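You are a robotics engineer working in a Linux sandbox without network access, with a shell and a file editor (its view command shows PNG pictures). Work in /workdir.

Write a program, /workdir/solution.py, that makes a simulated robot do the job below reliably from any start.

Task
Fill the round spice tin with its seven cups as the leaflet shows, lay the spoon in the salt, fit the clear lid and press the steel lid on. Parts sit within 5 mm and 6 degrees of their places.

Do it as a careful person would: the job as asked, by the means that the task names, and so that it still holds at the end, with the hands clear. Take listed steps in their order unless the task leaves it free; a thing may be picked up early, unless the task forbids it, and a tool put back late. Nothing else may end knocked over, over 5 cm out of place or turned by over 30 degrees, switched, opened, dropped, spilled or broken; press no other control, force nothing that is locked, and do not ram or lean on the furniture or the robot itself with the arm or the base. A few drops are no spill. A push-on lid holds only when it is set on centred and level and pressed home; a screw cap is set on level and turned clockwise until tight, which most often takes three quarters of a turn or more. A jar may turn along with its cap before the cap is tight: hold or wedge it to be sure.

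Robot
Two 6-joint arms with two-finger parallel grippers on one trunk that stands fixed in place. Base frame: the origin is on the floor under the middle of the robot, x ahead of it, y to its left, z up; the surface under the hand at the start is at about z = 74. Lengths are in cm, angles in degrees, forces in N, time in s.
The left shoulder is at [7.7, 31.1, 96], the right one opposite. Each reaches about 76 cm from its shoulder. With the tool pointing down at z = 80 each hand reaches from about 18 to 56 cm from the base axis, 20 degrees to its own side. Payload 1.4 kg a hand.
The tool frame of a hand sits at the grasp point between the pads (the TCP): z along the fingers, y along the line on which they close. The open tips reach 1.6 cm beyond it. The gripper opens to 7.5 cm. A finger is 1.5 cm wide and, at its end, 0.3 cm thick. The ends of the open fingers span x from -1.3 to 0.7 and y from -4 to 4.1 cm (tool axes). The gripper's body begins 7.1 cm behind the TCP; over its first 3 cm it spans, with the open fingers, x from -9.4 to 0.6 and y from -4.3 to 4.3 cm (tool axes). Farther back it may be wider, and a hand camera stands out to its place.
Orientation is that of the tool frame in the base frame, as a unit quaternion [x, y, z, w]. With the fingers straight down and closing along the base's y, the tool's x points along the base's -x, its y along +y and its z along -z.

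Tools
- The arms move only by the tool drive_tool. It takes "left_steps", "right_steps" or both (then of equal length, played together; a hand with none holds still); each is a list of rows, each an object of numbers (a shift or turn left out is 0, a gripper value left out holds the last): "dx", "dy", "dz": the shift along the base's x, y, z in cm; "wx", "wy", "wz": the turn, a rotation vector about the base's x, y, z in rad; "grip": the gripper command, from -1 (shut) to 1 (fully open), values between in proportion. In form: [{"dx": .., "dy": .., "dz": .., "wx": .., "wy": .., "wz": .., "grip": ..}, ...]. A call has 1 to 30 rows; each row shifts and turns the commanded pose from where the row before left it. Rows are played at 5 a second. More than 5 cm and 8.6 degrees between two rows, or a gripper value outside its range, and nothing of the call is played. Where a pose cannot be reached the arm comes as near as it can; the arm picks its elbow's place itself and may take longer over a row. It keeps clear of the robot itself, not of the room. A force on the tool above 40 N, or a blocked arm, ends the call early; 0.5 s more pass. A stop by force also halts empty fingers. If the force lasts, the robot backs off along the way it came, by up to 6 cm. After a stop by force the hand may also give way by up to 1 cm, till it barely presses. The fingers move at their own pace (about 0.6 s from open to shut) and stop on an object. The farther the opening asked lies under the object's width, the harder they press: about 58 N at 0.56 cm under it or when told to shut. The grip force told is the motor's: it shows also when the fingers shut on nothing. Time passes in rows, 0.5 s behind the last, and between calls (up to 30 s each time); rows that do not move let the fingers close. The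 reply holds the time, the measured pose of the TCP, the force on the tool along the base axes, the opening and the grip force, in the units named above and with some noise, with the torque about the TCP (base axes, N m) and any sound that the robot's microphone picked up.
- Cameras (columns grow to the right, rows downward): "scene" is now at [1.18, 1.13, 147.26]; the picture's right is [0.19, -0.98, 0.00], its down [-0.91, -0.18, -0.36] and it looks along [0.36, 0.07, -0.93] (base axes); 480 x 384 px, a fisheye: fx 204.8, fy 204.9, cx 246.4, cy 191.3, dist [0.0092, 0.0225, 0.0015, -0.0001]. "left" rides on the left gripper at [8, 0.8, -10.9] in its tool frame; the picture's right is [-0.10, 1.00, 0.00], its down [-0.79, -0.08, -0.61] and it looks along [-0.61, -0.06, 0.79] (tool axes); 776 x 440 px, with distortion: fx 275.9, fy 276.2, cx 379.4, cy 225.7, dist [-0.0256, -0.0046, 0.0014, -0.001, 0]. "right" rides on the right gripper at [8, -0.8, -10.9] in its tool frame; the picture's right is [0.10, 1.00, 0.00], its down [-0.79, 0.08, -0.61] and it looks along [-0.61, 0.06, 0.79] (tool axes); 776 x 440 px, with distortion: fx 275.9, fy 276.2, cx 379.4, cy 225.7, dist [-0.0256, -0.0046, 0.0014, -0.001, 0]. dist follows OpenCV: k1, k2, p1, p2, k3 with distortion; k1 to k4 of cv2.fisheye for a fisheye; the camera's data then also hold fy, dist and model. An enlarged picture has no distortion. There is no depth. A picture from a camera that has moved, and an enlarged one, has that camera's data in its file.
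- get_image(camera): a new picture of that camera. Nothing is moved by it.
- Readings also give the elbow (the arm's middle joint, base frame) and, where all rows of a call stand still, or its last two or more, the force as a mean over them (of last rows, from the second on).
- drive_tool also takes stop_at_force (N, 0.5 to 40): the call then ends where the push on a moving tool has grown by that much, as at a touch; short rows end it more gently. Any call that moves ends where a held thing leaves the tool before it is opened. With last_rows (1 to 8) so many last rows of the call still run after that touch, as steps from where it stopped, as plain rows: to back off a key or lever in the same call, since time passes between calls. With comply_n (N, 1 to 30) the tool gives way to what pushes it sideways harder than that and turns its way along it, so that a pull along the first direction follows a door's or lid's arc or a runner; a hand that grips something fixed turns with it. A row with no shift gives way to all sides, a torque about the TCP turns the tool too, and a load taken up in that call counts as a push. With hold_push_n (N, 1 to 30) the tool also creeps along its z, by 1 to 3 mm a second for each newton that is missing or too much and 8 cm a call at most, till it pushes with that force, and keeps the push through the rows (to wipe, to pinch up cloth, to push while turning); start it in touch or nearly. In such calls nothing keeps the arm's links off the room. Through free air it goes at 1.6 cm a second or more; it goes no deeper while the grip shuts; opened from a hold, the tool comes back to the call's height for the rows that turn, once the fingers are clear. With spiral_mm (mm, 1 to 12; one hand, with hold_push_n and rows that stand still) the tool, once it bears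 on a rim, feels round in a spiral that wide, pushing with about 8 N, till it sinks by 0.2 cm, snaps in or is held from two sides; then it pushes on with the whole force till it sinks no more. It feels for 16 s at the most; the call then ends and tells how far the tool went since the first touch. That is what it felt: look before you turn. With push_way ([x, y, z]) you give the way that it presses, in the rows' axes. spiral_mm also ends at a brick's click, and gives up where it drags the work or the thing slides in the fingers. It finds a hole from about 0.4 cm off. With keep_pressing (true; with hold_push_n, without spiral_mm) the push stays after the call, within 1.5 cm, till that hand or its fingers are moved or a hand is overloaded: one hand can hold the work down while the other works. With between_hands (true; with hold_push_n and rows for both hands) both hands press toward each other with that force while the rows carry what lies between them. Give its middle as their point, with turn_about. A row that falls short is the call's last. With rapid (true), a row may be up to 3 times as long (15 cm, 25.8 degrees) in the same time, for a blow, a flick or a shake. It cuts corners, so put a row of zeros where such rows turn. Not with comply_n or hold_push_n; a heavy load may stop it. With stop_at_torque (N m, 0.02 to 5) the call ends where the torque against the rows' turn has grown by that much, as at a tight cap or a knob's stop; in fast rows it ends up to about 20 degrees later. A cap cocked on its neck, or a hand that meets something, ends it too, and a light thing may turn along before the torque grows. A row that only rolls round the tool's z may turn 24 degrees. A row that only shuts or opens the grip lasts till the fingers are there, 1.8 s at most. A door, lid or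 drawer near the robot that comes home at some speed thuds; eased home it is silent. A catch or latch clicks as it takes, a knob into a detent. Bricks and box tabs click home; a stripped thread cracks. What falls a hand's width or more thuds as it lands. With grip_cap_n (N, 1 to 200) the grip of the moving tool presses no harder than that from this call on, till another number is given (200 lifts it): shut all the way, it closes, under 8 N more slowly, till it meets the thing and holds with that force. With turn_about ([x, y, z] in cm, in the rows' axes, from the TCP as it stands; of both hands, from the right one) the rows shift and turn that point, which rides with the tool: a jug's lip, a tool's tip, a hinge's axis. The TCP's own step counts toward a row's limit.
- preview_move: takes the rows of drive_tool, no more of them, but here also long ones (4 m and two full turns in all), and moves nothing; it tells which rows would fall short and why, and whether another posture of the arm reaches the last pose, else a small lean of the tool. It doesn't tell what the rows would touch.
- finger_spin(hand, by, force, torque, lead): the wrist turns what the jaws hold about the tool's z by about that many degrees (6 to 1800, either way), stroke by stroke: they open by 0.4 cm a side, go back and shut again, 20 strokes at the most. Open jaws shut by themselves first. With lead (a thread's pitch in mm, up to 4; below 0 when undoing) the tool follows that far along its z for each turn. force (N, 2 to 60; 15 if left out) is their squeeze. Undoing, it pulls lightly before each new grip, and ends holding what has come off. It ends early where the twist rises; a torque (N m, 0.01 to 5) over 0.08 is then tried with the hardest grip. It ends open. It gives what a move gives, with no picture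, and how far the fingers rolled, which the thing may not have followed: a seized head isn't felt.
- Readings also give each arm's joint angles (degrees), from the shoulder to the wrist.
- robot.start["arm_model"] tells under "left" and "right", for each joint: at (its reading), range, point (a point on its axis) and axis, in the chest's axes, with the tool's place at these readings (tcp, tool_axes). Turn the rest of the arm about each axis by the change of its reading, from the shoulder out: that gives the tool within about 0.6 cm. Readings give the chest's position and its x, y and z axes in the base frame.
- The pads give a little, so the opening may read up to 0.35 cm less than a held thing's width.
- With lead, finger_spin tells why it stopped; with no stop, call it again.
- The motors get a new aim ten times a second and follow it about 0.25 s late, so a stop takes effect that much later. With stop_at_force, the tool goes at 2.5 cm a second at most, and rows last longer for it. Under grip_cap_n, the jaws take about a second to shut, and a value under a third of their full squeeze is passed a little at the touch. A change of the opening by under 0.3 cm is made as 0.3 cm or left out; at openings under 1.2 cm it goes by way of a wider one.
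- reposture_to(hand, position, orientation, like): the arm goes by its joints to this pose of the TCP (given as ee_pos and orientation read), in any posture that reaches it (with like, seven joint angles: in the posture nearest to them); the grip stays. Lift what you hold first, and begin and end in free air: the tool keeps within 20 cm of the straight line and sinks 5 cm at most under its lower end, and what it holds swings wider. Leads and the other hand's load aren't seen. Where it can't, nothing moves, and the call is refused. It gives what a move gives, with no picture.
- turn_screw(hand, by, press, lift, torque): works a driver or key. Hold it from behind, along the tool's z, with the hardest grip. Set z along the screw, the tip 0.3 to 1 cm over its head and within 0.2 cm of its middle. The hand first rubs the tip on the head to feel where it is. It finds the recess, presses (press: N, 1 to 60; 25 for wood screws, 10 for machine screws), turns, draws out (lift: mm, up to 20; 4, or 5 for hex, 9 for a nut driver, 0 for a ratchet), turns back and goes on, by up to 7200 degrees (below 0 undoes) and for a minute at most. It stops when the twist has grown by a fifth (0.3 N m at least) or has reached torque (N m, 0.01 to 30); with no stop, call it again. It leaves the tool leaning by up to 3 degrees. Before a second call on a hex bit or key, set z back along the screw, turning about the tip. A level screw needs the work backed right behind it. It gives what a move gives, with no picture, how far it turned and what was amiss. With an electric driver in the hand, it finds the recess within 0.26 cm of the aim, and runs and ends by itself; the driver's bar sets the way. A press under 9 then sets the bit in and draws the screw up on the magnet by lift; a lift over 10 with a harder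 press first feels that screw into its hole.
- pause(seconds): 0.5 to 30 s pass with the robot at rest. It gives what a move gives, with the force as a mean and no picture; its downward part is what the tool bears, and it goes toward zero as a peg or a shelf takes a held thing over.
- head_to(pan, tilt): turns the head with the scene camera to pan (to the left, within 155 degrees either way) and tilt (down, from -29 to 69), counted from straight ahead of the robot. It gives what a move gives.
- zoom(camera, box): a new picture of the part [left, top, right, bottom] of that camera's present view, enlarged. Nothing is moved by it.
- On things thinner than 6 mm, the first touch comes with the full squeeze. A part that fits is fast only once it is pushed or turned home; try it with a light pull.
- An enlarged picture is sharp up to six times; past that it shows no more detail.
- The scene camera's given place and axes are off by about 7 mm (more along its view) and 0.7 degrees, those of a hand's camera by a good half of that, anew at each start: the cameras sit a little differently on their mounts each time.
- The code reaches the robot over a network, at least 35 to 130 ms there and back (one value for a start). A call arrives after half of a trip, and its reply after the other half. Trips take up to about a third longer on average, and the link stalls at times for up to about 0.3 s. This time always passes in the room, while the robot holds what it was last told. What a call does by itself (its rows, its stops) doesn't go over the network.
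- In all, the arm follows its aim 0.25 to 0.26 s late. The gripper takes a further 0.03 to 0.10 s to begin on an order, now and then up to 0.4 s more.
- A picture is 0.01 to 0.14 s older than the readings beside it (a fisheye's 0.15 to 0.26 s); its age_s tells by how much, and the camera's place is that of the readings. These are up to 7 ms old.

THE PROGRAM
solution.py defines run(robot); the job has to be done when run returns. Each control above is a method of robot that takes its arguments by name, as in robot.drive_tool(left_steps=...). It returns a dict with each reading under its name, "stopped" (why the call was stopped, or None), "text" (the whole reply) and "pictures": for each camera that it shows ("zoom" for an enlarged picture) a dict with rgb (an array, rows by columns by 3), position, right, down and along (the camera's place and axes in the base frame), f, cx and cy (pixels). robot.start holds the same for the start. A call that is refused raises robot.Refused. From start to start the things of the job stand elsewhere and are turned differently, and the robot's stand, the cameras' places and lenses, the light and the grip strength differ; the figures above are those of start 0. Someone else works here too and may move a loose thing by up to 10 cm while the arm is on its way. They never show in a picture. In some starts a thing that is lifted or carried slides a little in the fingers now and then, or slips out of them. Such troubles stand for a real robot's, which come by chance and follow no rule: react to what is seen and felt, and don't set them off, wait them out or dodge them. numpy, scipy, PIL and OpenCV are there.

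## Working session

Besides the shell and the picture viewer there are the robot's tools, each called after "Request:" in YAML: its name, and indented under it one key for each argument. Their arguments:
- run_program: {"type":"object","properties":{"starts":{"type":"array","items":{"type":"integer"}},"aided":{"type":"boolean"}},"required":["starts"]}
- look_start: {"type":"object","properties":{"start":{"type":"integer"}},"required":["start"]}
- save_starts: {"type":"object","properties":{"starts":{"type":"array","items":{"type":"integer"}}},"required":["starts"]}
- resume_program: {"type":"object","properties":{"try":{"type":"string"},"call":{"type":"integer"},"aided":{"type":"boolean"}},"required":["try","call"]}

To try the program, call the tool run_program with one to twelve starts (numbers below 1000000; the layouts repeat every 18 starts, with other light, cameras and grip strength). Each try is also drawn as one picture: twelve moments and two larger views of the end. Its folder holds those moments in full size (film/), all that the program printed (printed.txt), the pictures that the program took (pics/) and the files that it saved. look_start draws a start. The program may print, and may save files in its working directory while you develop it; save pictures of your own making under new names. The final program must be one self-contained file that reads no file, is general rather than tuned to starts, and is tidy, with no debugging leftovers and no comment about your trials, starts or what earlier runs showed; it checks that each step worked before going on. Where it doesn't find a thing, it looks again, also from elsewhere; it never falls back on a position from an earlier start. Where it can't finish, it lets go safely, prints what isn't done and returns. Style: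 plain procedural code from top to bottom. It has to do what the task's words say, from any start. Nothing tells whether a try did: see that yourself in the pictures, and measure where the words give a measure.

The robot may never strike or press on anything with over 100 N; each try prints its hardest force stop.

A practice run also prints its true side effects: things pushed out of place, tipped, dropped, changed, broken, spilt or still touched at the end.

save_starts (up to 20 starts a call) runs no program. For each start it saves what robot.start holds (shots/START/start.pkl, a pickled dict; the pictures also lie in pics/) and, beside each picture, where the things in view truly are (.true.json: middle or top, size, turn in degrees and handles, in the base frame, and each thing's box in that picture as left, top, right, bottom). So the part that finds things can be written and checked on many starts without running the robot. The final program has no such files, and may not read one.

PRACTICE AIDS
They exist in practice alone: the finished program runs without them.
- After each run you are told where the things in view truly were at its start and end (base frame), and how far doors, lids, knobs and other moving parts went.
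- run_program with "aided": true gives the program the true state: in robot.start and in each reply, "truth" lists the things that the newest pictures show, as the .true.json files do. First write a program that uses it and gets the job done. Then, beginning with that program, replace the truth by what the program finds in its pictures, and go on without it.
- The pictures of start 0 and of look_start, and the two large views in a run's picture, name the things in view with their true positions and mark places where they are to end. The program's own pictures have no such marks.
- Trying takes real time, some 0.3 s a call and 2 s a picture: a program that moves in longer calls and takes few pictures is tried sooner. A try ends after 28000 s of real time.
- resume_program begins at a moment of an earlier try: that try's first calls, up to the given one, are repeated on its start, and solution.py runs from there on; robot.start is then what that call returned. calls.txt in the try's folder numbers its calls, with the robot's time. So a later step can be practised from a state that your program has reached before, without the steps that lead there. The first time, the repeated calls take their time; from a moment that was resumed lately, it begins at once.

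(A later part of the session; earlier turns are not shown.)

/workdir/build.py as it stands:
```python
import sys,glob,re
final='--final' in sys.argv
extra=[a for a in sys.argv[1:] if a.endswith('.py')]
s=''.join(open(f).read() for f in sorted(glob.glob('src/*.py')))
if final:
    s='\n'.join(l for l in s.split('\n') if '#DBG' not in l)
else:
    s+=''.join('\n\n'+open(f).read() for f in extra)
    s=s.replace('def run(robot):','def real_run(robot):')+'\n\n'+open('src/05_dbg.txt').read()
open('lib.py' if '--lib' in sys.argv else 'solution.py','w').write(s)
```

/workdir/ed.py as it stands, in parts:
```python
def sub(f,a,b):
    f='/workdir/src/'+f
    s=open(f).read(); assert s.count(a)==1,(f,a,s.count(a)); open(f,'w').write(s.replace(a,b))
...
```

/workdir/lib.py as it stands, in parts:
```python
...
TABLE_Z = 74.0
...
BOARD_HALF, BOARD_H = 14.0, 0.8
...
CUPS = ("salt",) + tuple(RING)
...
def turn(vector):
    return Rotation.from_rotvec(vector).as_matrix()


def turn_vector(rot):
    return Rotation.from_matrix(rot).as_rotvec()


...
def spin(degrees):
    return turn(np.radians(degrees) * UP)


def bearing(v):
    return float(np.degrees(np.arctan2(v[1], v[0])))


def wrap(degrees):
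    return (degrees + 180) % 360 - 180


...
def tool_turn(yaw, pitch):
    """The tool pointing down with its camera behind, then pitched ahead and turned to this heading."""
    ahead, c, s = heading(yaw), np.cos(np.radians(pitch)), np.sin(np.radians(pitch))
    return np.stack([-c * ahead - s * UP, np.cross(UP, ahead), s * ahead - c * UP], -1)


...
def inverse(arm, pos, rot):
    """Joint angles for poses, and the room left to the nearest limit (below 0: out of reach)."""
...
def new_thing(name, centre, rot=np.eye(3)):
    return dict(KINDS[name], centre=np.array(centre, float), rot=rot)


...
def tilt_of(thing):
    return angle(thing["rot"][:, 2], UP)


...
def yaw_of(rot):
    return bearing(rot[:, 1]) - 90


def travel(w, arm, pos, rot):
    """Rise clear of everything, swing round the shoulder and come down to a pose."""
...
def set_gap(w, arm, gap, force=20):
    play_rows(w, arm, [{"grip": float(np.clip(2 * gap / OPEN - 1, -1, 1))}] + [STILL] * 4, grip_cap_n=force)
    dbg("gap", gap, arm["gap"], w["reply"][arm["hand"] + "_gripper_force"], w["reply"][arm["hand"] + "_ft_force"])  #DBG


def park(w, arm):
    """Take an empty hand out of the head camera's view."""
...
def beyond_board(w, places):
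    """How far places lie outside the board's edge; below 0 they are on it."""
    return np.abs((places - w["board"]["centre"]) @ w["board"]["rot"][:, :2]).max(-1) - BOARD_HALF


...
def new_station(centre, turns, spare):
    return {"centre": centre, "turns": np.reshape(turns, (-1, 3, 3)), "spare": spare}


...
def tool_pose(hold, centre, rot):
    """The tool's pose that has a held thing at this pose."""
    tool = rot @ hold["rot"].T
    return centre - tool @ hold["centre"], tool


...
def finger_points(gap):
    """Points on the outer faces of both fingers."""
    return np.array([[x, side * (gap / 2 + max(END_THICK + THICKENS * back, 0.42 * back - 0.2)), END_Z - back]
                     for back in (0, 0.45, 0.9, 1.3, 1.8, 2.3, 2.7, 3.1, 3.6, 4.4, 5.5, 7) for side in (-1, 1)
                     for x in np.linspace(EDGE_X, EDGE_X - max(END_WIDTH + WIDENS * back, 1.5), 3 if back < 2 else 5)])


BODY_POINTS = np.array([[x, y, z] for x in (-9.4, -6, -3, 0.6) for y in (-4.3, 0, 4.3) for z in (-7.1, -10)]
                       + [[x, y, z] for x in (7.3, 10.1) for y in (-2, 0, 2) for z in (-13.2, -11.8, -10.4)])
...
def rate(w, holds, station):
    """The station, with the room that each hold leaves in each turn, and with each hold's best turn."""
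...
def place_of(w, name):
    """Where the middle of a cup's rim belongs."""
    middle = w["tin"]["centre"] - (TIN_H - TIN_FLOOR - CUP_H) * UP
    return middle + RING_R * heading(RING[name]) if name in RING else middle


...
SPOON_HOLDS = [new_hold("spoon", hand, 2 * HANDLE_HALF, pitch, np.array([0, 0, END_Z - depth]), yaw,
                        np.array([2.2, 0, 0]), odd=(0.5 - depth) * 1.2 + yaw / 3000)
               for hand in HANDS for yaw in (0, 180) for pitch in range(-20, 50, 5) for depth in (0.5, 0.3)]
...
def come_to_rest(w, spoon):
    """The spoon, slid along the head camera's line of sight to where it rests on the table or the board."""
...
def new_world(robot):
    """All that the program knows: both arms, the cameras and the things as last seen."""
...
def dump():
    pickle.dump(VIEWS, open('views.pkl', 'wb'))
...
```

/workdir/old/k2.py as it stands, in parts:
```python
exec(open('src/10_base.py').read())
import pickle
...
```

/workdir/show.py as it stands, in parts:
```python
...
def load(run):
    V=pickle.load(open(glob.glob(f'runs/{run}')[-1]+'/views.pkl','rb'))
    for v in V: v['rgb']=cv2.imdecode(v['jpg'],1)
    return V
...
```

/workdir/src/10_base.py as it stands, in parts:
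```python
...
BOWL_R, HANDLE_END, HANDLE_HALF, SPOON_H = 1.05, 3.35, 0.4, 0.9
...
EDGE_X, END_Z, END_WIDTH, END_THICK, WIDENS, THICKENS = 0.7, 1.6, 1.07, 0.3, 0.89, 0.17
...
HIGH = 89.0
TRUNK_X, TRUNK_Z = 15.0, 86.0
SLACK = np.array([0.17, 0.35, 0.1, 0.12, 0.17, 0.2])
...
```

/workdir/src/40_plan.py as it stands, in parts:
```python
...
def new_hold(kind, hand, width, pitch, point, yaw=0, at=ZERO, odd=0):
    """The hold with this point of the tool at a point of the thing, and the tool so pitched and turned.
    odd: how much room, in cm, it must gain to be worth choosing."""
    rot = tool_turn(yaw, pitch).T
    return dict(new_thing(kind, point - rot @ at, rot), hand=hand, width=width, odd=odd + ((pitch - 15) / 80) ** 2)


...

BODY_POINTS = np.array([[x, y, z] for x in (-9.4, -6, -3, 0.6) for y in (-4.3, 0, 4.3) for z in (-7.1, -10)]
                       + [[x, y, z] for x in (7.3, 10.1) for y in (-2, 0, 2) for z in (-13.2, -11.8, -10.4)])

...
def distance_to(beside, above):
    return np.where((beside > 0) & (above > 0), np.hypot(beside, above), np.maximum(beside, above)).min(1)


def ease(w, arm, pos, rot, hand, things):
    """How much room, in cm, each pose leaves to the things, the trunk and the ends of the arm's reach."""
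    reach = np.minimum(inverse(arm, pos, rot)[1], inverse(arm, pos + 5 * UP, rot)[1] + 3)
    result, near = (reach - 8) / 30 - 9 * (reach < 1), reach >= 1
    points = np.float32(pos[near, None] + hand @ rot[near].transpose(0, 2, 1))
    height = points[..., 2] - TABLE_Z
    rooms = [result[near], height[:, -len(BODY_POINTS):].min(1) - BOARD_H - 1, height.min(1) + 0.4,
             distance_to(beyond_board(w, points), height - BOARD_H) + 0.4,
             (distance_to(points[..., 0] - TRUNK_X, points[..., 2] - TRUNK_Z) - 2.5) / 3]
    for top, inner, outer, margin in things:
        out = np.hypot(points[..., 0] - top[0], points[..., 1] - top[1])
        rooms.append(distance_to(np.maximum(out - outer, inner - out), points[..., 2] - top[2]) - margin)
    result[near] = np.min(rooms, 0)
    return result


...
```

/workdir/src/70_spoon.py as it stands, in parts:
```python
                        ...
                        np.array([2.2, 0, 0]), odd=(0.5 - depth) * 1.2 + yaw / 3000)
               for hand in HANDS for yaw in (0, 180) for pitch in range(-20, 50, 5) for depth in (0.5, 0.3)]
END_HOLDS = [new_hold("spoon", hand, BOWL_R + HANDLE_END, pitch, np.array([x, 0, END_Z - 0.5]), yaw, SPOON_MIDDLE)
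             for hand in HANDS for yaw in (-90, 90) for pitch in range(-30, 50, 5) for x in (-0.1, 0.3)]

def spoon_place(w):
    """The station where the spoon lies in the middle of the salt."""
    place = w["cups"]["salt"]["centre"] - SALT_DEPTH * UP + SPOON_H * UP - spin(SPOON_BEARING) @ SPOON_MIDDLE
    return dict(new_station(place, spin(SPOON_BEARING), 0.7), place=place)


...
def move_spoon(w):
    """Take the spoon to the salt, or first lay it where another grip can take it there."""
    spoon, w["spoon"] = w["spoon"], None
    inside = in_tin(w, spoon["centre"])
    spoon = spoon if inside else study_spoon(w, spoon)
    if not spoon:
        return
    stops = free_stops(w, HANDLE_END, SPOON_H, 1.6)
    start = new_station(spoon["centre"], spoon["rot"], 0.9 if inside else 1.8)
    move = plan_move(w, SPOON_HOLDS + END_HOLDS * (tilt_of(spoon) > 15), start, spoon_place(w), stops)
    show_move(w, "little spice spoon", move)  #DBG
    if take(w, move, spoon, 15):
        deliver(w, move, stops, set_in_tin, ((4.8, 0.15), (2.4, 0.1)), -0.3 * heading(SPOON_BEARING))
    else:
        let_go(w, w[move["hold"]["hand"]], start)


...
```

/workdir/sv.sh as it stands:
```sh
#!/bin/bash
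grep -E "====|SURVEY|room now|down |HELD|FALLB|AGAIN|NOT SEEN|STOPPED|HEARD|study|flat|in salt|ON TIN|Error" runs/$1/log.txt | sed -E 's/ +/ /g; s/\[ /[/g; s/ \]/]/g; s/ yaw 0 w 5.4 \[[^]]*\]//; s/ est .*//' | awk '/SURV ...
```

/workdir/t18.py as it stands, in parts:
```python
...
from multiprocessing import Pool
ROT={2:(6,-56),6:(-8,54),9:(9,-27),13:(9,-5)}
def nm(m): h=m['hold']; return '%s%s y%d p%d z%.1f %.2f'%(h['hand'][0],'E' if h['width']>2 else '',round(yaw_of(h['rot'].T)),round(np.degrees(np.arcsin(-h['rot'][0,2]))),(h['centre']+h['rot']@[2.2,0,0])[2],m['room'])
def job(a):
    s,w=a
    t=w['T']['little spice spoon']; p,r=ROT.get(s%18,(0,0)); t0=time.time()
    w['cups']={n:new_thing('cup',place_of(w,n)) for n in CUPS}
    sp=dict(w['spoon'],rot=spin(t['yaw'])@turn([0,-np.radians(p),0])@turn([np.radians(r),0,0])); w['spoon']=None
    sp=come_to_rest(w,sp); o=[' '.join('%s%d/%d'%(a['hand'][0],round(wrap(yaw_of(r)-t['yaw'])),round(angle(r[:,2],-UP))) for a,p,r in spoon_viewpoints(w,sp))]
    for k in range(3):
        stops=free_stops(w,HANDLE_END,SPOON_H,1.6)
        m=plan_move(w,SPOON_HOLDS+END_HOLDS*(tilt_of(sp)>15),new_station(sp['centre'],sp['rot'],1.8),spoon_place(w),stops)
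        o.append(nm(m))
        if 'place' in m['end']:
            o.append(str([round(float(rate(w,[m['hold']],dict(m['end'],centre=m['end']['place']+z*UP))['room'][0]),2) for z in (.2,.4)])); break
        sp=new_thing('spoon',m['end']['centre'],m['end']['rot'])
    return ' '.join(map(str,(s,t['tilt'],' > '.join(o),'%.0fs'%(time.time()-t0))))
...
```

```bash
cd /workdir && cp -r src old/src_v5 && cat ed.py && python3 - <<'E'
from ed import *
sub('src/40_plan.py','''             (distance_to(points[..., 0] - TRUNK_X, points[..., 2] - TRUNK_Z) - 2.5) / 3]''','''             (points[..., 0].min(1) - TRUNK_X) / 3]''')
sub('src/10_base.py','TRUNK_X, TRUNK_Z = 15.0, 86.0','TRUNK_X = 17.0')
sub('src/70_spoon.py','''

def spoon_place(w):''','''BOWL_HOLDS = [new_hold("spoon", hand, 2 * BOWL_R, pitch, np.array([0, 0, END_Z - 0.6]), yaw, odd=0.25)
              for hand in HANDS for yaw in (-150, -30, 0, 30, 150, 180) for pitch in range(-20, 50, 10)]


def spoon_place(w):''')
sub('src/70_spoon.py','SPOON_HOLDS + END_HOLDS * (tilt_of(spoon) > 15)','SPOON_HOLDS + BOWL_HOLDS + END_HOLDS * (tilt_of(spoon) > 15)')
E
sed -i 's/SPOON_HOLDS+END_HOLDS/SPOON_HOLDS+BOWL_HOLDS+END_HOLDS/; s/ROT={2:(6,-56)/ROT={4:(-11,-6),10:(-15,0),15:(-10,6),2:(6,-56)/; s/    t=w\[.T.\]/    w["failed"]=[]; t=w["T"]/; s/.E. if h\[.width.\]>2 else ../"E" if h["width"]>3 else "B" if h["width"]>2 else ""/' t18.py && python3 build.py --lib && python3 t18.py
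```

```text
def sub(f,a,b):
    f='/workdir/src/'+f
    s=open(f).read(); assert s.count(a)==1,(f,a,s.count(a)); open(f,'w').write(s.replace(a,b))
def redo(f,name,new):
    """replace a whole top-level function"""
    f='/workdir/src/'+f
    s=open(f).read(); i=s.index('def '+name+'('); j=s.find('\n\n\n',i)
    open(f,'w').write(s[:i]+new.strip('\n')+(s[j:] if j>0 else '\n'))Traceback (most recent call last):
  File "<stdin>", line 2, in <module>
  File "/workdir/ed.py", line 3, in sub
    s=open(f).read(); assert s.count(a)==1,(f,a,s.count(a)); open(f,'w').write(s.replace(a,b))
      ~~~~^^^
FileNotFoundError: [Errno 2] No such file or directory: '/workdir/src/src/40_plan.py'
multiprocessing.pool.RemoteTraceback: 
"""
Traceback (most recent call last):
  File "/workdir/t18.py", line 14, in job
    m=plan_move(w,SPOON_HOLDS+BOWL_HOLDS+END_HOLDS*(tilt_of(sp)>15),new_station(sp['centre'],sp['rot'],1.8),spoon_place(w),stops)
                              ^^^^^^^^^^
NameError: name 'BOWL_HOLDS' is not defined. Did you mean: 'SPOON_HOLDS'?
"""

The above exception was the direct cause of the following exception:

Traceback (most recent call last):
  File "/workdir/t18.py", line 20, in <module>
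    print('\n'.join(Pool(2).map(job,sorted(pickle.load(open('/tmp/worlds.pkl','rb')),key=lambda a:a[0]%18))))
                    ~~~~~~~~~~~^^^^^^^^^^^^^^^^^^^^^^^^^^^^^^^^^^^^^^^^^^^^^^^^^^^^^^^^^^^^^^^^^^^^^^^^^^^^
NameError: name 'BOWL_HOLDS' is not defined
```

```bash
cd /workdir && python3 - <<'E'
from ed import *
sub('40_plan.py','''             (distance_to(points[..., 0] - TRUNK_X, points[..., 2] - TRUNK_Z) - 2.5) / 3]''','''             (points[..., 0].min(1) - TRUNK_X) / 3]''')
sub('10_base.py','TRUNK_X, TRUNK_Z = 15.0, 86.0','TRUNK_X = 17.0')
sub('70_spoon.py','''

def spoon_place(w):''','''BOWL_HOLDS = [new_hold("spoon", hand, 2 * BOWL_R, pitch, np.array([0, 0, END_Z - 0.6]), yaw, odd=0.25)
              for hand in HANDS for yaw in (-150, -30, 0, 30, 150, 180) for pitch in range(-20, 50, 10)]


def spoon_place(w):''')
sub('70_spoon.py','SPOON_HOLDS + END_HOLDS * (tilt_of(spoon) > 15)','SPOON_HOLDS + BOWL_HOLDS + END_HOLDS * (tilt_of(spoon) > 15)')
E
python3 build.py --lib && time python3 t18.py
```

```text
0 0 r0/30 l160/15 r-40/30 l120/30 > r y-180 p-5 z1.1 0.46 > [0.47, 0.47] 0s
1 0 l0/30 r-180/30 l40/30 l140/30 > r y-180 p10 z1.1 0.27 > [0.29, 0.31] 0s
20 59 l-180/30 l140/30 l-140/30 r-60/35 > lE y90 p45 z1.1 0.58 > l y0 p45 z1.1 0.33 > [0.33, 0.33] 11s
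2 59 l-180/30 l140/30 l-140/30 r-60/35 > lE y90 p30 z1.1 0.46 > l y0 p45 z1.1 0.30 > [0.3, 0.29] 11s
3 0 l0/30 r-180/30 l40/30 r140/30 > l y0 p30 z1.1 0.31 > [0.31, 0.31] 0s
4 14 l0/30 r-180/30 r-140/30 l40/30 > r y-180 p-5 z1.1 0.46 > [0.47, 0.47] 0s
5 0 l0/30 l40/30 l-40/30 l-80/30 > l y0 p20 z1.1 0.52 > r y-180 p5 z1.1 0.34 > [0.34, 0.33] 7s
24 55 l0/30 l-40/30 r40/30 r120/30 > rB y-30 p40 z2.2 -0.06 > rB y30 p20 z1.7 0.50 > r y-180 p-5 z1.1 0.46 > [0.47, 0.47] 17s
6 55 l0/30 r-40/30 r40/30 r120/30 > rB y-30 p40 z2.2 0.09 > rB y30 p20 z1.7 0.50 > r y-180 p-5 z1.1 0.46 > [0.47, 0.47] 18s
7 0 r-180/30 l20/30 r-140/30 l140/30 > r y-180 p0 z1.1 0.40 > [0.4, 0.44] 0s
9 31 l0/30 l-160/30 r40/30 l-40/20 > rE y90 p30 z1.1 0.60 > r y-180 p5 z1.1 0.34 > [0.34, 0.39] 13s
10 15 l-80/20 > rB y0 p40 z2.4 -0.45 > r y0 p15 z1.1 0.52 > r y-180 p-5 z1.1 0.46 > [0.47, 0.47] 20s
11 0 l-180/30 l0/25 l40/30 r-140/30 > l y0 p25 z1.1 0.28 > [0.3, 0.31] 0s
12 0 l40/40 r-20/40 l100/40 r140/20 > rB y-210 p-10 z1.3 -0.15 > r y0 p20 z1.1 0.21 > [0.22, 0.31] 6s
13 12 l0/30 l-160/30 r-40/30 r40/30 > l y-180 p10 z1.1 0.36 > r y-180 p10 z1.1 0.21 > [0.2, 0.19] 7s
14 0 l0/30 r-180/30 l-40/30 l40/30 > r y-180 p0 z1.1 0.40 > [0.4, 0.44] 0s
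15 13 l0/30 r-180/30 l-40/30 l40/30 > r y-180 p5 z1.1 0.34 > [0.34, 0.39] 0s
16 0 l-180/30 r0/30 r-40/30 l-140/30 > l y0 p-5 z1.1 0.59 > r y-180 p0 z1.1 0.40 > [0.4, 0.44] 7s
17 0 l0/30 r-180/30 r-140/30 l40/30 > r y-180 p-5 z1.1 0.46 > [0.47, 0.47] 0s
real	1m1.351s
user	1m58.214s
sys	0m0.080s
```

```bash
cd /workdir && ./sv.sh 025_start28 32 0 170 | grep -vE "flat|in salt"; cat > t35.py <<'E'
from lib import *
import pickle,sys
W=dict(pickle.load(open('/tmp/worlds.pkl','rb')))
for s,(p,r) in ((10,(-15,0)),(12,(0,0))):
    w=W[s]; t=w['T']['little spice spoon']; w['failed']=[]
    w['cups']={n:new_thing('cup',place_of(w,n)) for n in CUPS}
    sp=come_to_rest(w,dict(w['spoon'],rot=spin(t['yaw'])@turn([0,-np.radians(p),0])@turn([np.radians(r),0,0])))
    print(s,sp['centre'],w['board']['centre'],w['tin']['centre'])
    rows=[]
    for h in SPOON_HOLDS+BOWL_HOLDS+END_HOLDS:
        arm=w[h['hand']]; hand=np.r_[finger_points(h['width']+1.8),BODY_POINTS]
        pos,rot=tool_pose(h,sp['centre'],sp['rot']); P=pos+hand@rot.T; q,re=inverse(arm,pos,rot)
        H=P[:,2]-TABLE_Z
        if re>1: rows.append((min(re/10,(P[:,0].min()-16)/1),h['hand'][0],h['width'],round(yaw_of(h['rot'].T)),round(np.degrees(np.arcsin(-h['rot'][0,2]))),'reach %.0f'%re,q.round(),'xmin %.1f z %.1f'%(P[:,0].min(),P[P[:,0].argmin(),2]),'xlow %.1f'%P[P[:,2]<88,0].min(),'h %.1f'%H.min(),'body %.1f'%H[-30:].min(),'board %.2f'%distance_to(beyond_board(w,P[None]),H[None]-BOARD_H)[0]))
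    for r in sorted(rows,key=lambda r:-r[0])[:9]: print(*r[1:])
E
python3 t35.py
```

```text
 942.6 v179 study right -160.00 15.00
 971.6 v180 ==== little spice spoon left pitch -20 yaw -180 w 0.8 [-2.07 0. 0.35] room -0.39 [21.35 3.1 75.6] 157 -> [22.19 -6.76 74.9] -145 STOP
1013.2 v182 NOT SEEN 0.10 [-0.01 0.02 0.04]
1032.5 v183 study right -160.00 15.00
1062.7 v184 ==== little spice spoon right pitch 45 yaw 0 w 0.8 [1.56 0. -0.46] room -1.14 [21.26 3.09 75.95] 157 -> [22.2 -6.77 74.9] 85 STOP
1090.7 v185 HELD UP 3.93
1107.8 v186 study right -160.00 15.00
1136.9 v187 ==== little spice spoon left pitch -30 yaw -90 w 4.4 [0.3 -1.15 1.1] room -1.09 [21.09 3.07 75.6] 155 -> [35.64 -13.5 77.35] -90 TIN
1168.9 v188 HELD UP 5.89
1181.3 v189 study right -160.00 15.00
1208.0 v190 ==== little spice spoon right pitch -5 yaw -180 w 0.8 [-2.19 0. 0.91] room -1.22 [21.36 3.11 75.6] 157 -> [35.62 -13.5 77.35] -90 TIN
1211.2 v191 NOT SEEN 0.19 [4.31 -0.48 1.73]
1224.0 v192 study right -160.00 15.00
1252.1 v193 ==== little spice spoon left pitch -5 yaw -180 w 0.8 [-2.19 0. 0.91] room -1.15 [21.34 3.1 75.6] 157 -> [22.22 -6.78 74.9] -160 STOP
1280.3 v194 NOT SEEN 0.22 [2.68 0.49 2.46]
1293.0 v195 study right -160.00 15.00
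1320.7 v196 ==== little spice spoon right pitch 30 yaw 0 w 0.8 [1.91 0. 0.] room -1.48 [21.18 3.09 75.55] 135 -> [22.21 -6.8 74.9] 80 STOP
1332.2 v197 NOT SEEN 0.43 [1.19 0.73 0.32]
10 [22.17  4.92 75.65] [35.96 18.35 74.8 ] [ 36.62 -12.83  80.8 ]
r 2.1 0 40 reach 26 [ 60.  39. 103.  39.  65. -92.] xmin 15.7 z 87.0 xlow 15.7 h 0.8 body 7.7 board 0.01
r 2.1 30 30 reach 2 [  65.   47.   88.   59.   78. -116.] xmin 15.4 z 85.5 xlow 15.4 h 0.6 body 8.6 board -0.21
l 4.4 -90 -30 reach 21 [ 32.  27. 154. -18.  61.  95.] xmin 14.8 z 89.2 xlow 16.2 h -0.5 body 5.5 board 0.48
r 0.8 0 45 reach 26 [ 61.  40. 103.  38.  60. -92.] xmin 14.8 z 87.1 xlow 14.8 h 0.5 body 6.2 board 0.37
r 2.1 -30 40 reach 53 [ 61.  30. 122.   8.  70. -60.] xmin 14.8 z 86.5 xlow 14.8 h 0.5 body 6.9 board 0.30
r 0.8 0 45 reach 27 [ 61.  40. 103.  37.  60. -91.] xmin 14.7 z 86.9 xlow 14.7 h 0.3 body 6.0 board 0.35
l 4.4 -90 -30 reach 20 [ 33.  26. 155. -18.  61.  96.] xmin 14.6 z 89.4 xlow 16.0 h -0.3 body 5.7 board 0.69
l 2.1 -210 -20 reach 46 [ 61.  39. 107.  42.  97.   4.] xmin 14.3 z 90.6 xlow 14.5 h 0.7 body 8.7 board 0.45
r 2.1 -210 -20 reach 3 [ 58.  31. 122.  18.  87. 115.] xmin 14.3 z 90.6 xlow 14.5 h 0.7 body 8.7 board 0.45
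12 [23.5  -9.02 74.85] [35.5   5.96 74.8 ] [ 38.73 -25.25  80.8 ]
r 2.1 -210 -20 reach 42 [ 29.  30. 132.  22.  71.  76.] xmin 18.3 z 89.0 xlow 21.0 h 0.0 body 7.4 board -0.53
r 4.4 -90 -30 reach 23 [ 59.  56.  89.  65.  97. -12.] xmin 17.8 z 80.7 xlow 17.8 h -0.1 body 6.3 board -0.17
r 2.1 -30 40 reach 17 [  33.   27.  132.   27.   51. -101.] xmin 19.0 z 87.1 xlow 19.0 h -0.1 body 3.1 board -0.48
r 4.4 -90 -30 reach 24 [ 59.  55.  90.  64.  97. -12.] xmin 17.6 z 80.9 xlow 17.6 h 0.1 body 6.5 board 0.13
l 2.1 -150 -20 reach 31 [53. 60. 72. 57. 72. 64.] xmin 17.6 z 89.0 xlow 22.2 h 0.0 body 7.4 board -0.79
r 2.1 -150 -20 reach 39 [ 40.  44. 105.  49.  81.  27.] xmin 17.6 z 89.0 xlow 22.2 h 0.0 body 7.4 board -0.79
r 4.4 -90 -25 reach 29 [ 58.  51.  95.  59.  96. -12.] xmin 17.6 z 80.9 xlow 17.6 h -0.1 body 6.9 board 0.00
r 2.1 -30 30 reach 25 [ 40.  24. 135.  23.  60. -93.] xmin 17.6 z 86.6 xlow 17.6 h -0.0 body 5.7 board -0.44
r 2.1 -180 -20 reach 50 [ 33.  38. 117.  38.  75.  50.] xmin 17.6 z 89.0 xlow 22.0 h 0.0 body 7.4 board -0.79
```

```bash
cd /workdir && python3 - <<'E'
from ed import *
sub('40_plan.py','''             (points[..., 0].min(1) - TRUNK_X) / 3]''','''             (distance_to(points[..., 0] - TRUNK_X, points[..., 2] - TRUNK_Z) - 2.5) / 3,
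             (points[:, -len(CAMERA_POINTS):, 0].min(1) - TRUNK_X) / 3]''')
sub('40_plan.py','''BODY_POINTS = np.array([[x, y, z] for x in (-9.4, -6, -3, 0.6) for y in (-4.3, 0, 4.3) for z in (-7.1, -10)]
                       + [[x, y, z] for x in (7.3, 10.1) for y in (-2, 0, 2) for z in (-13.2, -11.8, -10.4)])''','''CAMERA_POINTS = [[x, y, z] for x in (7.3, 10.1) for y in (-2, 0, 2) for z in (-13.2, -11.8, -10.4)]
BODY_POINTS = np.array([[x, y, z] for x in (-9.4, -6, -3, 0.6) for y in (-4.3, 0, 4.3) for z in (-7.1, -10)]
                       + CAMERA_POINTS)''')
sub('10_base.py','TRUNK_X = 17.0','TRUNK_X, TRUNK_Z = 15.0, 86.0')
sub('70_spoon.py','for pitch in range(-20, 50, 10)]','for pitch in range(-20, 70, 10)]')
sub('70_spoon.py','for pitch in range(-20, 50, 5) for depth','for pitch in range(-20, 65, 5) for depth')
E
python3 build.py --lib && time python3 t18.py
```

```text
0 0 r0/30 l160/20 r-40/30 l120/30 > r y-180 p-5 z1.1 0.46 > [0.47, 0.47] 0s
1 0 l0/30 r-180/30 l40/30 l140/30 > r y-180 p10 z1.1 0.27 > [0.29, 0.31] 0s
20 59 l-180/30 l140/30 l-140/30 r-60/35 > lE y90 p45 z1.1 0.58 > l y0 p45 z1.1 0.33 > [0.33, 0.33] 13s
2 59 l-180/30 l140/30 l-140/30 r-60/35 > lE y90 p30 z1.1 0.46 > l y0 p45 z1.1 0.30 > [0.3, 0.29] 13s
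3 0 l0/30 r-180/30 l40/30 r140/30 > l y0 p30 z1.1 0.31 > [0.31, 0.31] 0s
4 14 l0/30 r-180/30 r-140/30 l40/30 > r y-180 p-5 z1.1 0.46 > [0.47, 0.47] 0s
5 0 l0/30 l40/30 l-40/30 l-80/30 > l y0 p20 z1.1 0.52 > r y-180 p5 z1.1 0.34 > [0.34, 0.33] 10s
24 55 l0/30 l-40/30 r40/30 r120/30 > rB y-30 p40 z2.2 -0.06 > rB y30 p20 z1.7 0.50 > r y-180 p-5 z1.1 0.46 > [0.47, 0.47] 23s
6 55 l0/30 r-40/30 r40/30 r120/30 > rB y-30 p40 z2.2 0.09 > rB y30 p20 z1.7 0.50 > r y-180 p-5 z1.1 0.46 > [0.47, 0.47] 23s
7 0 r-180/30 l20/30 r-140/30 l140/30 > r y-180 p0 z1.1 0.40 > [0.4, 0.44] 0s
9 31 l0/30 l-160/30 r40/30 r-40/25 > rE y90 p30 z1.1 0.55 > r y-180 p5 z1.1 0.34 > [0.34, 0.39] 16s
10 15 l100/40 l-80/20 > lB y-210 p-20 z1.7 -0.24 > r y-180 p0 z1.1 0.38 > [0.4, 0.44] 16s
11 0 l-180/30 l0/25 l40/30 r-140/30 > l y0 p25 z1.1 0.28 > [0.3, 0.31] 0s
12 0 l40/35 r-20/35 r-180/20 l100/30 > r y-180 p-15 z1.1 -0.24 > [0.43, 0.43] 7s
13 12 l0/30 l-160/30 r-40/30 r40/30 > l y-180 p10 z1.1 0.36 > r y-180 p10 z1.1 0.21 > [0.2, 0.19] 9s
14 0 l0/30 r-180/30 l-40/30 l40/30 > r y-180 p0 z1.1 0.40 > [0.4, 0.44] 0s
15 13 l0/30 r-180/30 l-40/30 l40/30 > r y-180 p5 z1.1 0.34 > [0.34, 0.39] 0s
16 0 l-180/30 r0/30 r-40/30 l-140/30 > l y0 p-5 z1.1 0.59 > r y-180 p0 z1.1 0.40 > [0.4, 0.44] 9s
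17 0 l0/30 r-180/30 r-140/30 l40/30 > r y-180 p-5 z1.1 0.46 > [0.47, 0.47] 0s
real	1m13.761s
user	2m23.137s
sys	0m0.095s
```

```bash
cd /workdir && cat > t35.py <<'E'
from lib import *
import pickle,sys
W=dict(pickle.load(open('/tmp/worlds.pkl','rb')))
for s,(p,r) in ((10,(-15,0)),(12,(0,0)),(6,(-8,54))):
    w=W[s]; t=w['T']['little spice spoon']; w['failed']=[]
    w['cups']={n:new_thing('cup',place_of(w,n)) for n in CUPS}
    sp=come_to_rest(w,dict(w['spoon'],rot=spin(t['yaw'])@turn([0,-np.radians(p),0])@turn([np.radians(r),0,0])))
    print(s,sp['centre'],w['board']['centre'],w['tin']['centre'])
    rows=[]
    for h in SPOON_HOLDS+BOWL_HOLDS+END_HOLDS:
        arm=w[h['hand']]; hand=np.r_[finger_points(h['width']+1.8),BODY_POINTS]
        pos,rot=tool_pose(h,sp['centre'],sp['rot']); P=pos+hand@rot.T; q,re=inverse(arm,pos,rot)
        H=P[:,2]-TABLE_Z
        room=rate(w,[h],new_station(sp['centre'],sp['rot'],1.8))['room'][0]
        if re>1: rows.append((room,'%.2f'%room,h['hand'][0],h['width'],round(yaw_of(h['rot'].T)),round(np.degrees(np.arcsin(-h['rot'][0,2]))),'reach %.0f'%re,q.round(),'trunk %.1f cam %.1f'%(distance_to(P[None,:,0]-15,P[None,:,2]-86)[0],P[-18:,0].min()),'h %.1f'%H.min(),'body %.1f'%H[-42:].min(),'board %.2f'%distance_to(beyond_board(w,P[None]),H[None]-BOARD_H)[0]))
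    for r in sorted(rows,key=lambda r:-r[0])[:7]: print(*r[1:])
E
python3 t35.py; cat x8.py | head -40
```

```text
10 [22.17  4.92 75.65] [35.96 18.35 74.8 ] [ 36.62 -12.83  80.8 ]
-0.24 l 2.1 -210 -20 reach 46 [ 61.  39. 107.  42.  97.   4.] trunk 1.8 cam 14.3 h 0.7 body 7.9 board 0.45
-0.24 r 2.1 -210 -20 reach 3 [ 58.  31. 122.  18.  87. 115.] trunk 1.8 cam 14.3 h 0.7 body 7.9 board 0.45
-0.32 r 0.8 0 50 reach 24 [ 58.  41. 102.  39.  55. -94.] trunk 1.5 cam 30.6 h 0.4 body 4.9 board 0.39
-0.34 r 0.8 0 55 reach 21 [ 56.  43. 101.  40.  50. -97.] trunk 2.1 cam 30.8 h 0.2 body 3.4 board 0.27
-0.38 r 0.8 0 50 reach 24 [ 59.  42. 102.  39.  55. -94.] trunk 1.3 cam 30.5 h 0.3 body 4.7 board 0.30
-0.42 l 4.4 -90 -30 reach 21 [ 32.  27. 154. -18.  61.  95.] trunk 1.2 cam 14.8 h -0.5 body 2.4 board 0.48
-0.43 r 0.8 0 55 reach 20 [ 56.  43. 101.  41.  50. -98.] trunk 2.3 cam 30.9 h 0.4 body 3.6 board 0.31
12 [23.5  -9.02 74.85] [35.5   5.96 74.8 ] [ 38.73 -25.25  80.8 ]
0.08 r 4.4 -90 -30 reach 23 [ 59.  56.  89.  65.  97. -12.] trunk 2.8 cam 19.7 h -0.1 body 3.1 board -0.17
0.05 r 4.4 -90 -30 reach 24 [ 59.  55.  90.  64.  97. -12.] trunk 2.6 cam 19.6 h 0.1 body 3.3 board 0.13
0.03 r 4.4 -90 -25 reach 29 [ 58.  51.  95.  59.  96. -12.] trunk 2.6 cam 19.3 h -0.1 body 4.2 board 0.00
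-0.01 r 4.4 -90 -25 reach 30 [ 58.  50.  96.  58.  96. -13.] trunk 2.5 cam 19.2 h 0.1 body 4.4 board 0.22
-0.02 r 4.4 -90 -20 reach 36 [ 58.  46. 101.  52.  95. -13.] trunk 2.4 cam 18.9 h 0.0 body 5.2 board 0.18
-0.06 r 4.4 -90 -20 reach 36 [ 58.  46. 102.  52.  95. -13.] trunk 2.3 cam 18.8 h 0.1 body 5.4 board 0.35
-0.08 r 4.4 -90 -15 reach 42 [ 57.  42. 107.  46.  94. -14.] trunk 2.3 cam 18.5 h 0.1 body 6.3 board 0.22
6 [41.94 -6.97 75.6 ] [48.59  7.44 74.8 ] [ 50.93 -23.37  80.8 ]
0.09 r 2.1 -30 40 reach 42 [ 22.  35. 132. -23.  77.  76.] trunk 12.6 cam 27.6 h -0.3 body 5.0 board 0.69
0.05 r 2.1 -30 50 reach 38 [ 27.  33. 135. -28.  90.  80.] trunk 12.0 cam 27.0 h -0.3 body 5.1 board 0.73
0.02 r 4.4 90 -30 reach 47 [ 27.  49.  85.  41.  65. -59.] trunk 23.0 cam 41.8 h 0.4 body 7.6 board -0.05
-0.02 l 2.1 -30 60 reach 31 [ 59.  64.  65.  34. 129.  -4.] trunk 11.8 cam 26.8 h -0.4 body 4.8 board 0.80
-0.02 r 2.1 -30 60 reach 34 [ 33.  32. 137. -29. 104.  84.] trunk 11.8 cam 26.8 h -0.4 body 4.8 board 0.80
-0.14 r 4.4 90 -30 reach 47 [ 26.  49.  86.  41.  65. -60.] trunk 23.0 cam 41.7 h 0.2 body 7.5 board -0.00
-0.18 l 2.1 -30 50 reach 3 [ 58.  82.  28.  66. 129.   3.] trunk 12.0 cam 27.0 h -0.3 body 5.1 board 0.73
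def tr(w, tag):
    r = w["robot"].get_image(camera="scene")
    out = []
    for t in r.get("truth", []):
        if "tin" in t["name"] and "leaf" not in t["name"]: out += [t["centre"], t["tilt"]]
    dbg(tag, *out)
def run(robot):
    w = new_world(robot)
    w["head"], w["head_error"] = (-3, 56), ZERO
    for hand in HANDS:
        park(w, w[hand])
    w["tin"] = new_thing("tin", [38.5, -12.7, 80.8])
    w["board"] = new_thing("board", [45, 20, 74.8])
    lid = lid_on_tin(w, "steel lid")
    tr(w, "first")
    station = new_station(lid["centre"], any_heading(np.eye(3)), 3)
    move = plan_move(w, lid_holds("steel lid"), station, station, [])
    arm = w[move["hold"]["hand"]]
    show_move(w, "spice tin lid", move)
    reach_for(w, move, lid)
    set_gap(w, arm, 0, 45)
    arm["loaded"] = True
    tr(w, "gripped")
    pos, rot = pose_of(arm)
    rise(w, arm, 0.8, 0.3)
    rise(w, arm, 1.2, 0.3)
    for shift, tilt, low in ((0, 0, 0.1), (0, 0, -0.1), (0.15, 0, -0.1), (-0.15, 0, -0.1), (0.3, 0, -0.1), (0, 1.5, -0.1), (0, 3, -0.1), (0, 5, -0.1), (0, 0, -0.4)):
        dbg("=== TRY", shift, tilt, low)
        p, r = pos + [shift, 0, 0], turn([np.radians(tilt), 0, 0]) @ rot
        go(w, arm, p + 2 * UP, r, 0.05)
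        tr(w, "above")
        creep(w, arm, p + low * UP, r, 0.45)
        w["robot"].pause(seconds=2)
        tr(w, "down %s" % w["reply"][arm["hand"] + "_ft_force"])
        rise(w, arm, 0.8, 0.3)
        rise(w, arm, 1.2, 0.3)
        tr(w, "pulled %s" % w["reply"][arm["hand"] + "_ft_force"])
```

```bash
cd /workdir && cat > x9.py <<'E'
def run(robot):
    w = new_world(robot)
    for hand in HANDS:
        park(w, w[hand])
    out = []
    rng = np.random.default_rng(1)
    for hand in HANDS:
        arm = w[hand]
        side = np.sign(arm["shoulder"][1])
        travel(w, arm, np.array([28, 2.0, 90]), tool_turn(-50 * side, 0))
        for gap in (2.6,):
            set_gap(w, arm, gap)
            n = 0
            while n < 220:
                rot = tool_turn(rng.uniform(-180, 180), rng.uniform(-30, 50)) @ turn([rng.normal() * 0.08, 0, 0])
                pos = np.array([rng.uniform(17, 25), rng.uniform(-9, 6), 76.0])
                P = pos + np.r_[finger_points(gap), BODY_POINTS] @ rot.T
                d = distance_to(P[None, :, 0] - 15, P[None, :, 2] - 86)[0]
                if inverse(arm, pos, rot)[1] < 8 or not -1 < d < 4.5:
                    continue
                n += 1
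                mid = spin(bearing(pos - arm["shoulder"]) + wrap(yaw_of(rot) - bearing(pos - arm["shoulder"])) / 2) @ tool_turn(0, 0)
                path = [(arm["pos"], arm["rot"]), (arm["pos"], mid), (pos + [7, 0, 8], rot), (pos + [7, 0, 0], rot), (pos, rot)]
                rows = [dict(zip(("dx", "dy", "dz", "wx", "wy", "wz"), np.r_[b[0] - a[0], turn_vector(b[1] @ a[1].T)].tolist())) for a, b in zip(path, path[1:])]
                r = robot.preview_move(**{hand + "_steps": rows})
                out.append((hand, gap, pos, rot, d, r["text"]))
        park(w, arm)
    pickle.dump(out, open("prev.pkl", "wb"))
    for o in out[:3]: print(o[4], o[5][:400])
E
python3 build.py x9.py
```

```text
(no output)
```

Request:
run_program:
  starts: [10]

```text
start 10: the program ran to its end; ended at 95 s after 457 calls; force stops 0; side effects: none; picture: runs/027_start10/film.png
truly, at the start (base frame, cm): round spice tin middle [35.4, -14.4, 77.4], turned -83.0 degrees; salt cup middle [32.6, 1.7, 76.6], turned -6.0 degrees; turmeric cup middle [23.1, 15.4, 76.8], turned 154.0 degrees; chilli cup middle [44.0, 25.5, 76.8], turned -90.0 degrees; fennel cup middle [44.0, 7.5, 76.8], turned -90.0 degrees; mustard cup middle [25.4, 29.8, 76.8], turned -132.0 degrees; coriander cup middle [34.1, 23.0, 76.8], turned 93.0 degrees; cumin cup middle [44.0, 16.5, 76.8], turned -90.0 degrees; little spice spoon middle [20.1, 3.9, 75.0], turned 152.0 degrees; clear inner lid middle [28.6, -58.4, 75.5], turned 85.0 degrees; spice tin lid middle [41.6, -40.2, 76.1], turned 82.0 degrees; grey drying mat middle [35.7, -48.0, 74.2], turned -98.0 degrees; spice tin leaflet middle [69.3, -15.4, 87.3], turned -96.0 degrees; square beech board middle [35.0, 16.5, 74.4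], turned -90.0 degrees
truly, at the end (base frame, cm): round spice tin middle [35.4, -14.4, 77.4], turned -83.0 degrees; salt cup middle [32.6, 1.7, 76.6], turned -6.0 degrees; turmeric cup middle [23.1, 15.4, 76.8], turned 154.0 degrees; chilli cup middle [44.0, 25.5, 76.8], turned -90.0 degrees; fennel cup middle [44.0, 7.5, 76.8], turned -90.0 degrees; mustard cup middle [25.4, 29.8, 76.8], turned -132.0 degrees; coriander cup middle [34.1, 23.0, 76.8], turned 93.0 degrees; cumin cup middle [44.0, 16.5, 76.8], turned -90.0 degrees; little spice spoon middle [20.1, 3.9, 75.0], turned 152.0 degrees; clear inner lid middle [28.6, -58.4, 75.5], turned 85.0 degrees; spice tin lid middle [41.6, -40.2, 76.1], turned 82.0 degrees; grey drying mat middle [35.7, -48.0, 74.2], turned -98.0 degrees
2.0274159147369595 every row is in reach
4.105513511831449 every row is in reach
4.115782868270696 left hand would fall short: row 2 (row 2: joint 4 at its end (1 is at the shoulder); short by 0.5 cm and 3.0 degrees; another posture of the arm reaches the last pose)
```

```bash
cd /workdir && ls runs/027_start10; python3 - <<'E'
from lib import *
import pickle,re,collections
O=pickle.load(open('runs/027_start10/prev.pkl','rb'))
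print(collections.Counter(re.sub(r'[\d.]+','#',o[5])[:150] for o in O).most_common(8))
rows=[]
for hand,gap,pos,rot,d,t in O:
    ok='row 4' not in t and 'rows' not in t.split('(')[0]
    F=pos+finger_points(gap)@rot.T; B=pos+BODY_POINTS[:24]@rot.T; C=pos+BODY_POINTS[24:]@rot.T
    D=[distance_to(P[None,:,0]-15,P[None,:,2]-86)[0] for P in (F,B,C)]
    rows.append((d,ok,np.argmin(D),*D))
R=np.array(rows,float)
for k,n in enumerate('FBC'):
    m=R[:,2]==k
    print(n,[(lo,int(R[m&(R[:,0]>=lo)&(R[:,0]<lo+.5),1].sum()),int((m&(R[:,0]>=lo)&(R[:,0]<lo+.5)).sum())) for lo in np.arange(-1,4.5,.5).tolist()])
E
```

```text
calls.txt
film
film.png
log.txt
pics
prev.pkl
printed.txt
solution.py
views.pkl
[('every row is in reach', 280), ("right hand would fall short: row # (row #: the arm would meet the robot's body; short by # cm and # degrees; no clear posture reaches the last pose fr", 69), ("left hand would fall short: row # (row #: the arm would meet the robot's body; short by # cm and # degrees; no clear posture reaches the last pose fro", 68), ('left hand would fall short: row #, # (row #: joint # at its end (# is at the shoulder); short by # cm and # degrees; another posture of the arm reache', 10), ('left hand would fall short: row # (row #: joint # at its end (# is at the shoulder); short by # cm and # degrees; another posture of the arm reaches t', 4), ('right hand would fall short: row # (row #: joint # at its end (# is at the shoulder); short by # cm and # degrees; another posture of the arm reaches ', 2), ("left hand would fall short: row #, # (row #: the arm would meet the robot's body; short by # cm and # degrees; no clear posture reaches the last pose ", 1), ('left hand would fall short: row #, #, # (row #: joint # at its end (# is at the shoulder); short by # cm and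 # degrees; no clear posture reaches the l', 1)]
F [(-1.0, 0, 8), (-0.5, 1, 13), (0.0, 1, 9), (0.5, 7, 13), (1.0, 11, 13), (1.5, 7, 8), (2.0, 6, 6), (2.5, 1, 1), (3.0, 3, 3), (3.5, 1, 1), (4.0, 3, 3)]
B [(-1.0, 0, 19), (-0.5, 1, 28), (0.0, 0, 22), (0.5, 7, 16), (1.0, 11, 19), (1.5, 17, 20), (2.0, 17, 18), (2.5, 9, 9), (3.0, 10, 10), (3.5, 10, 10), (4.0, 12, 12)]
C [(-1.0, 6, 12), (-0.5, 6, 10), (0.0, 24, 26), (0.5, 17, 17), (1.0, 31, 31), (1.5, 18, 18), (2.0, 20, 20), (2.5, 15, 15), (3.0, 12, 12), (3.5, 10, 10), (4.0, 8, 8)]
```

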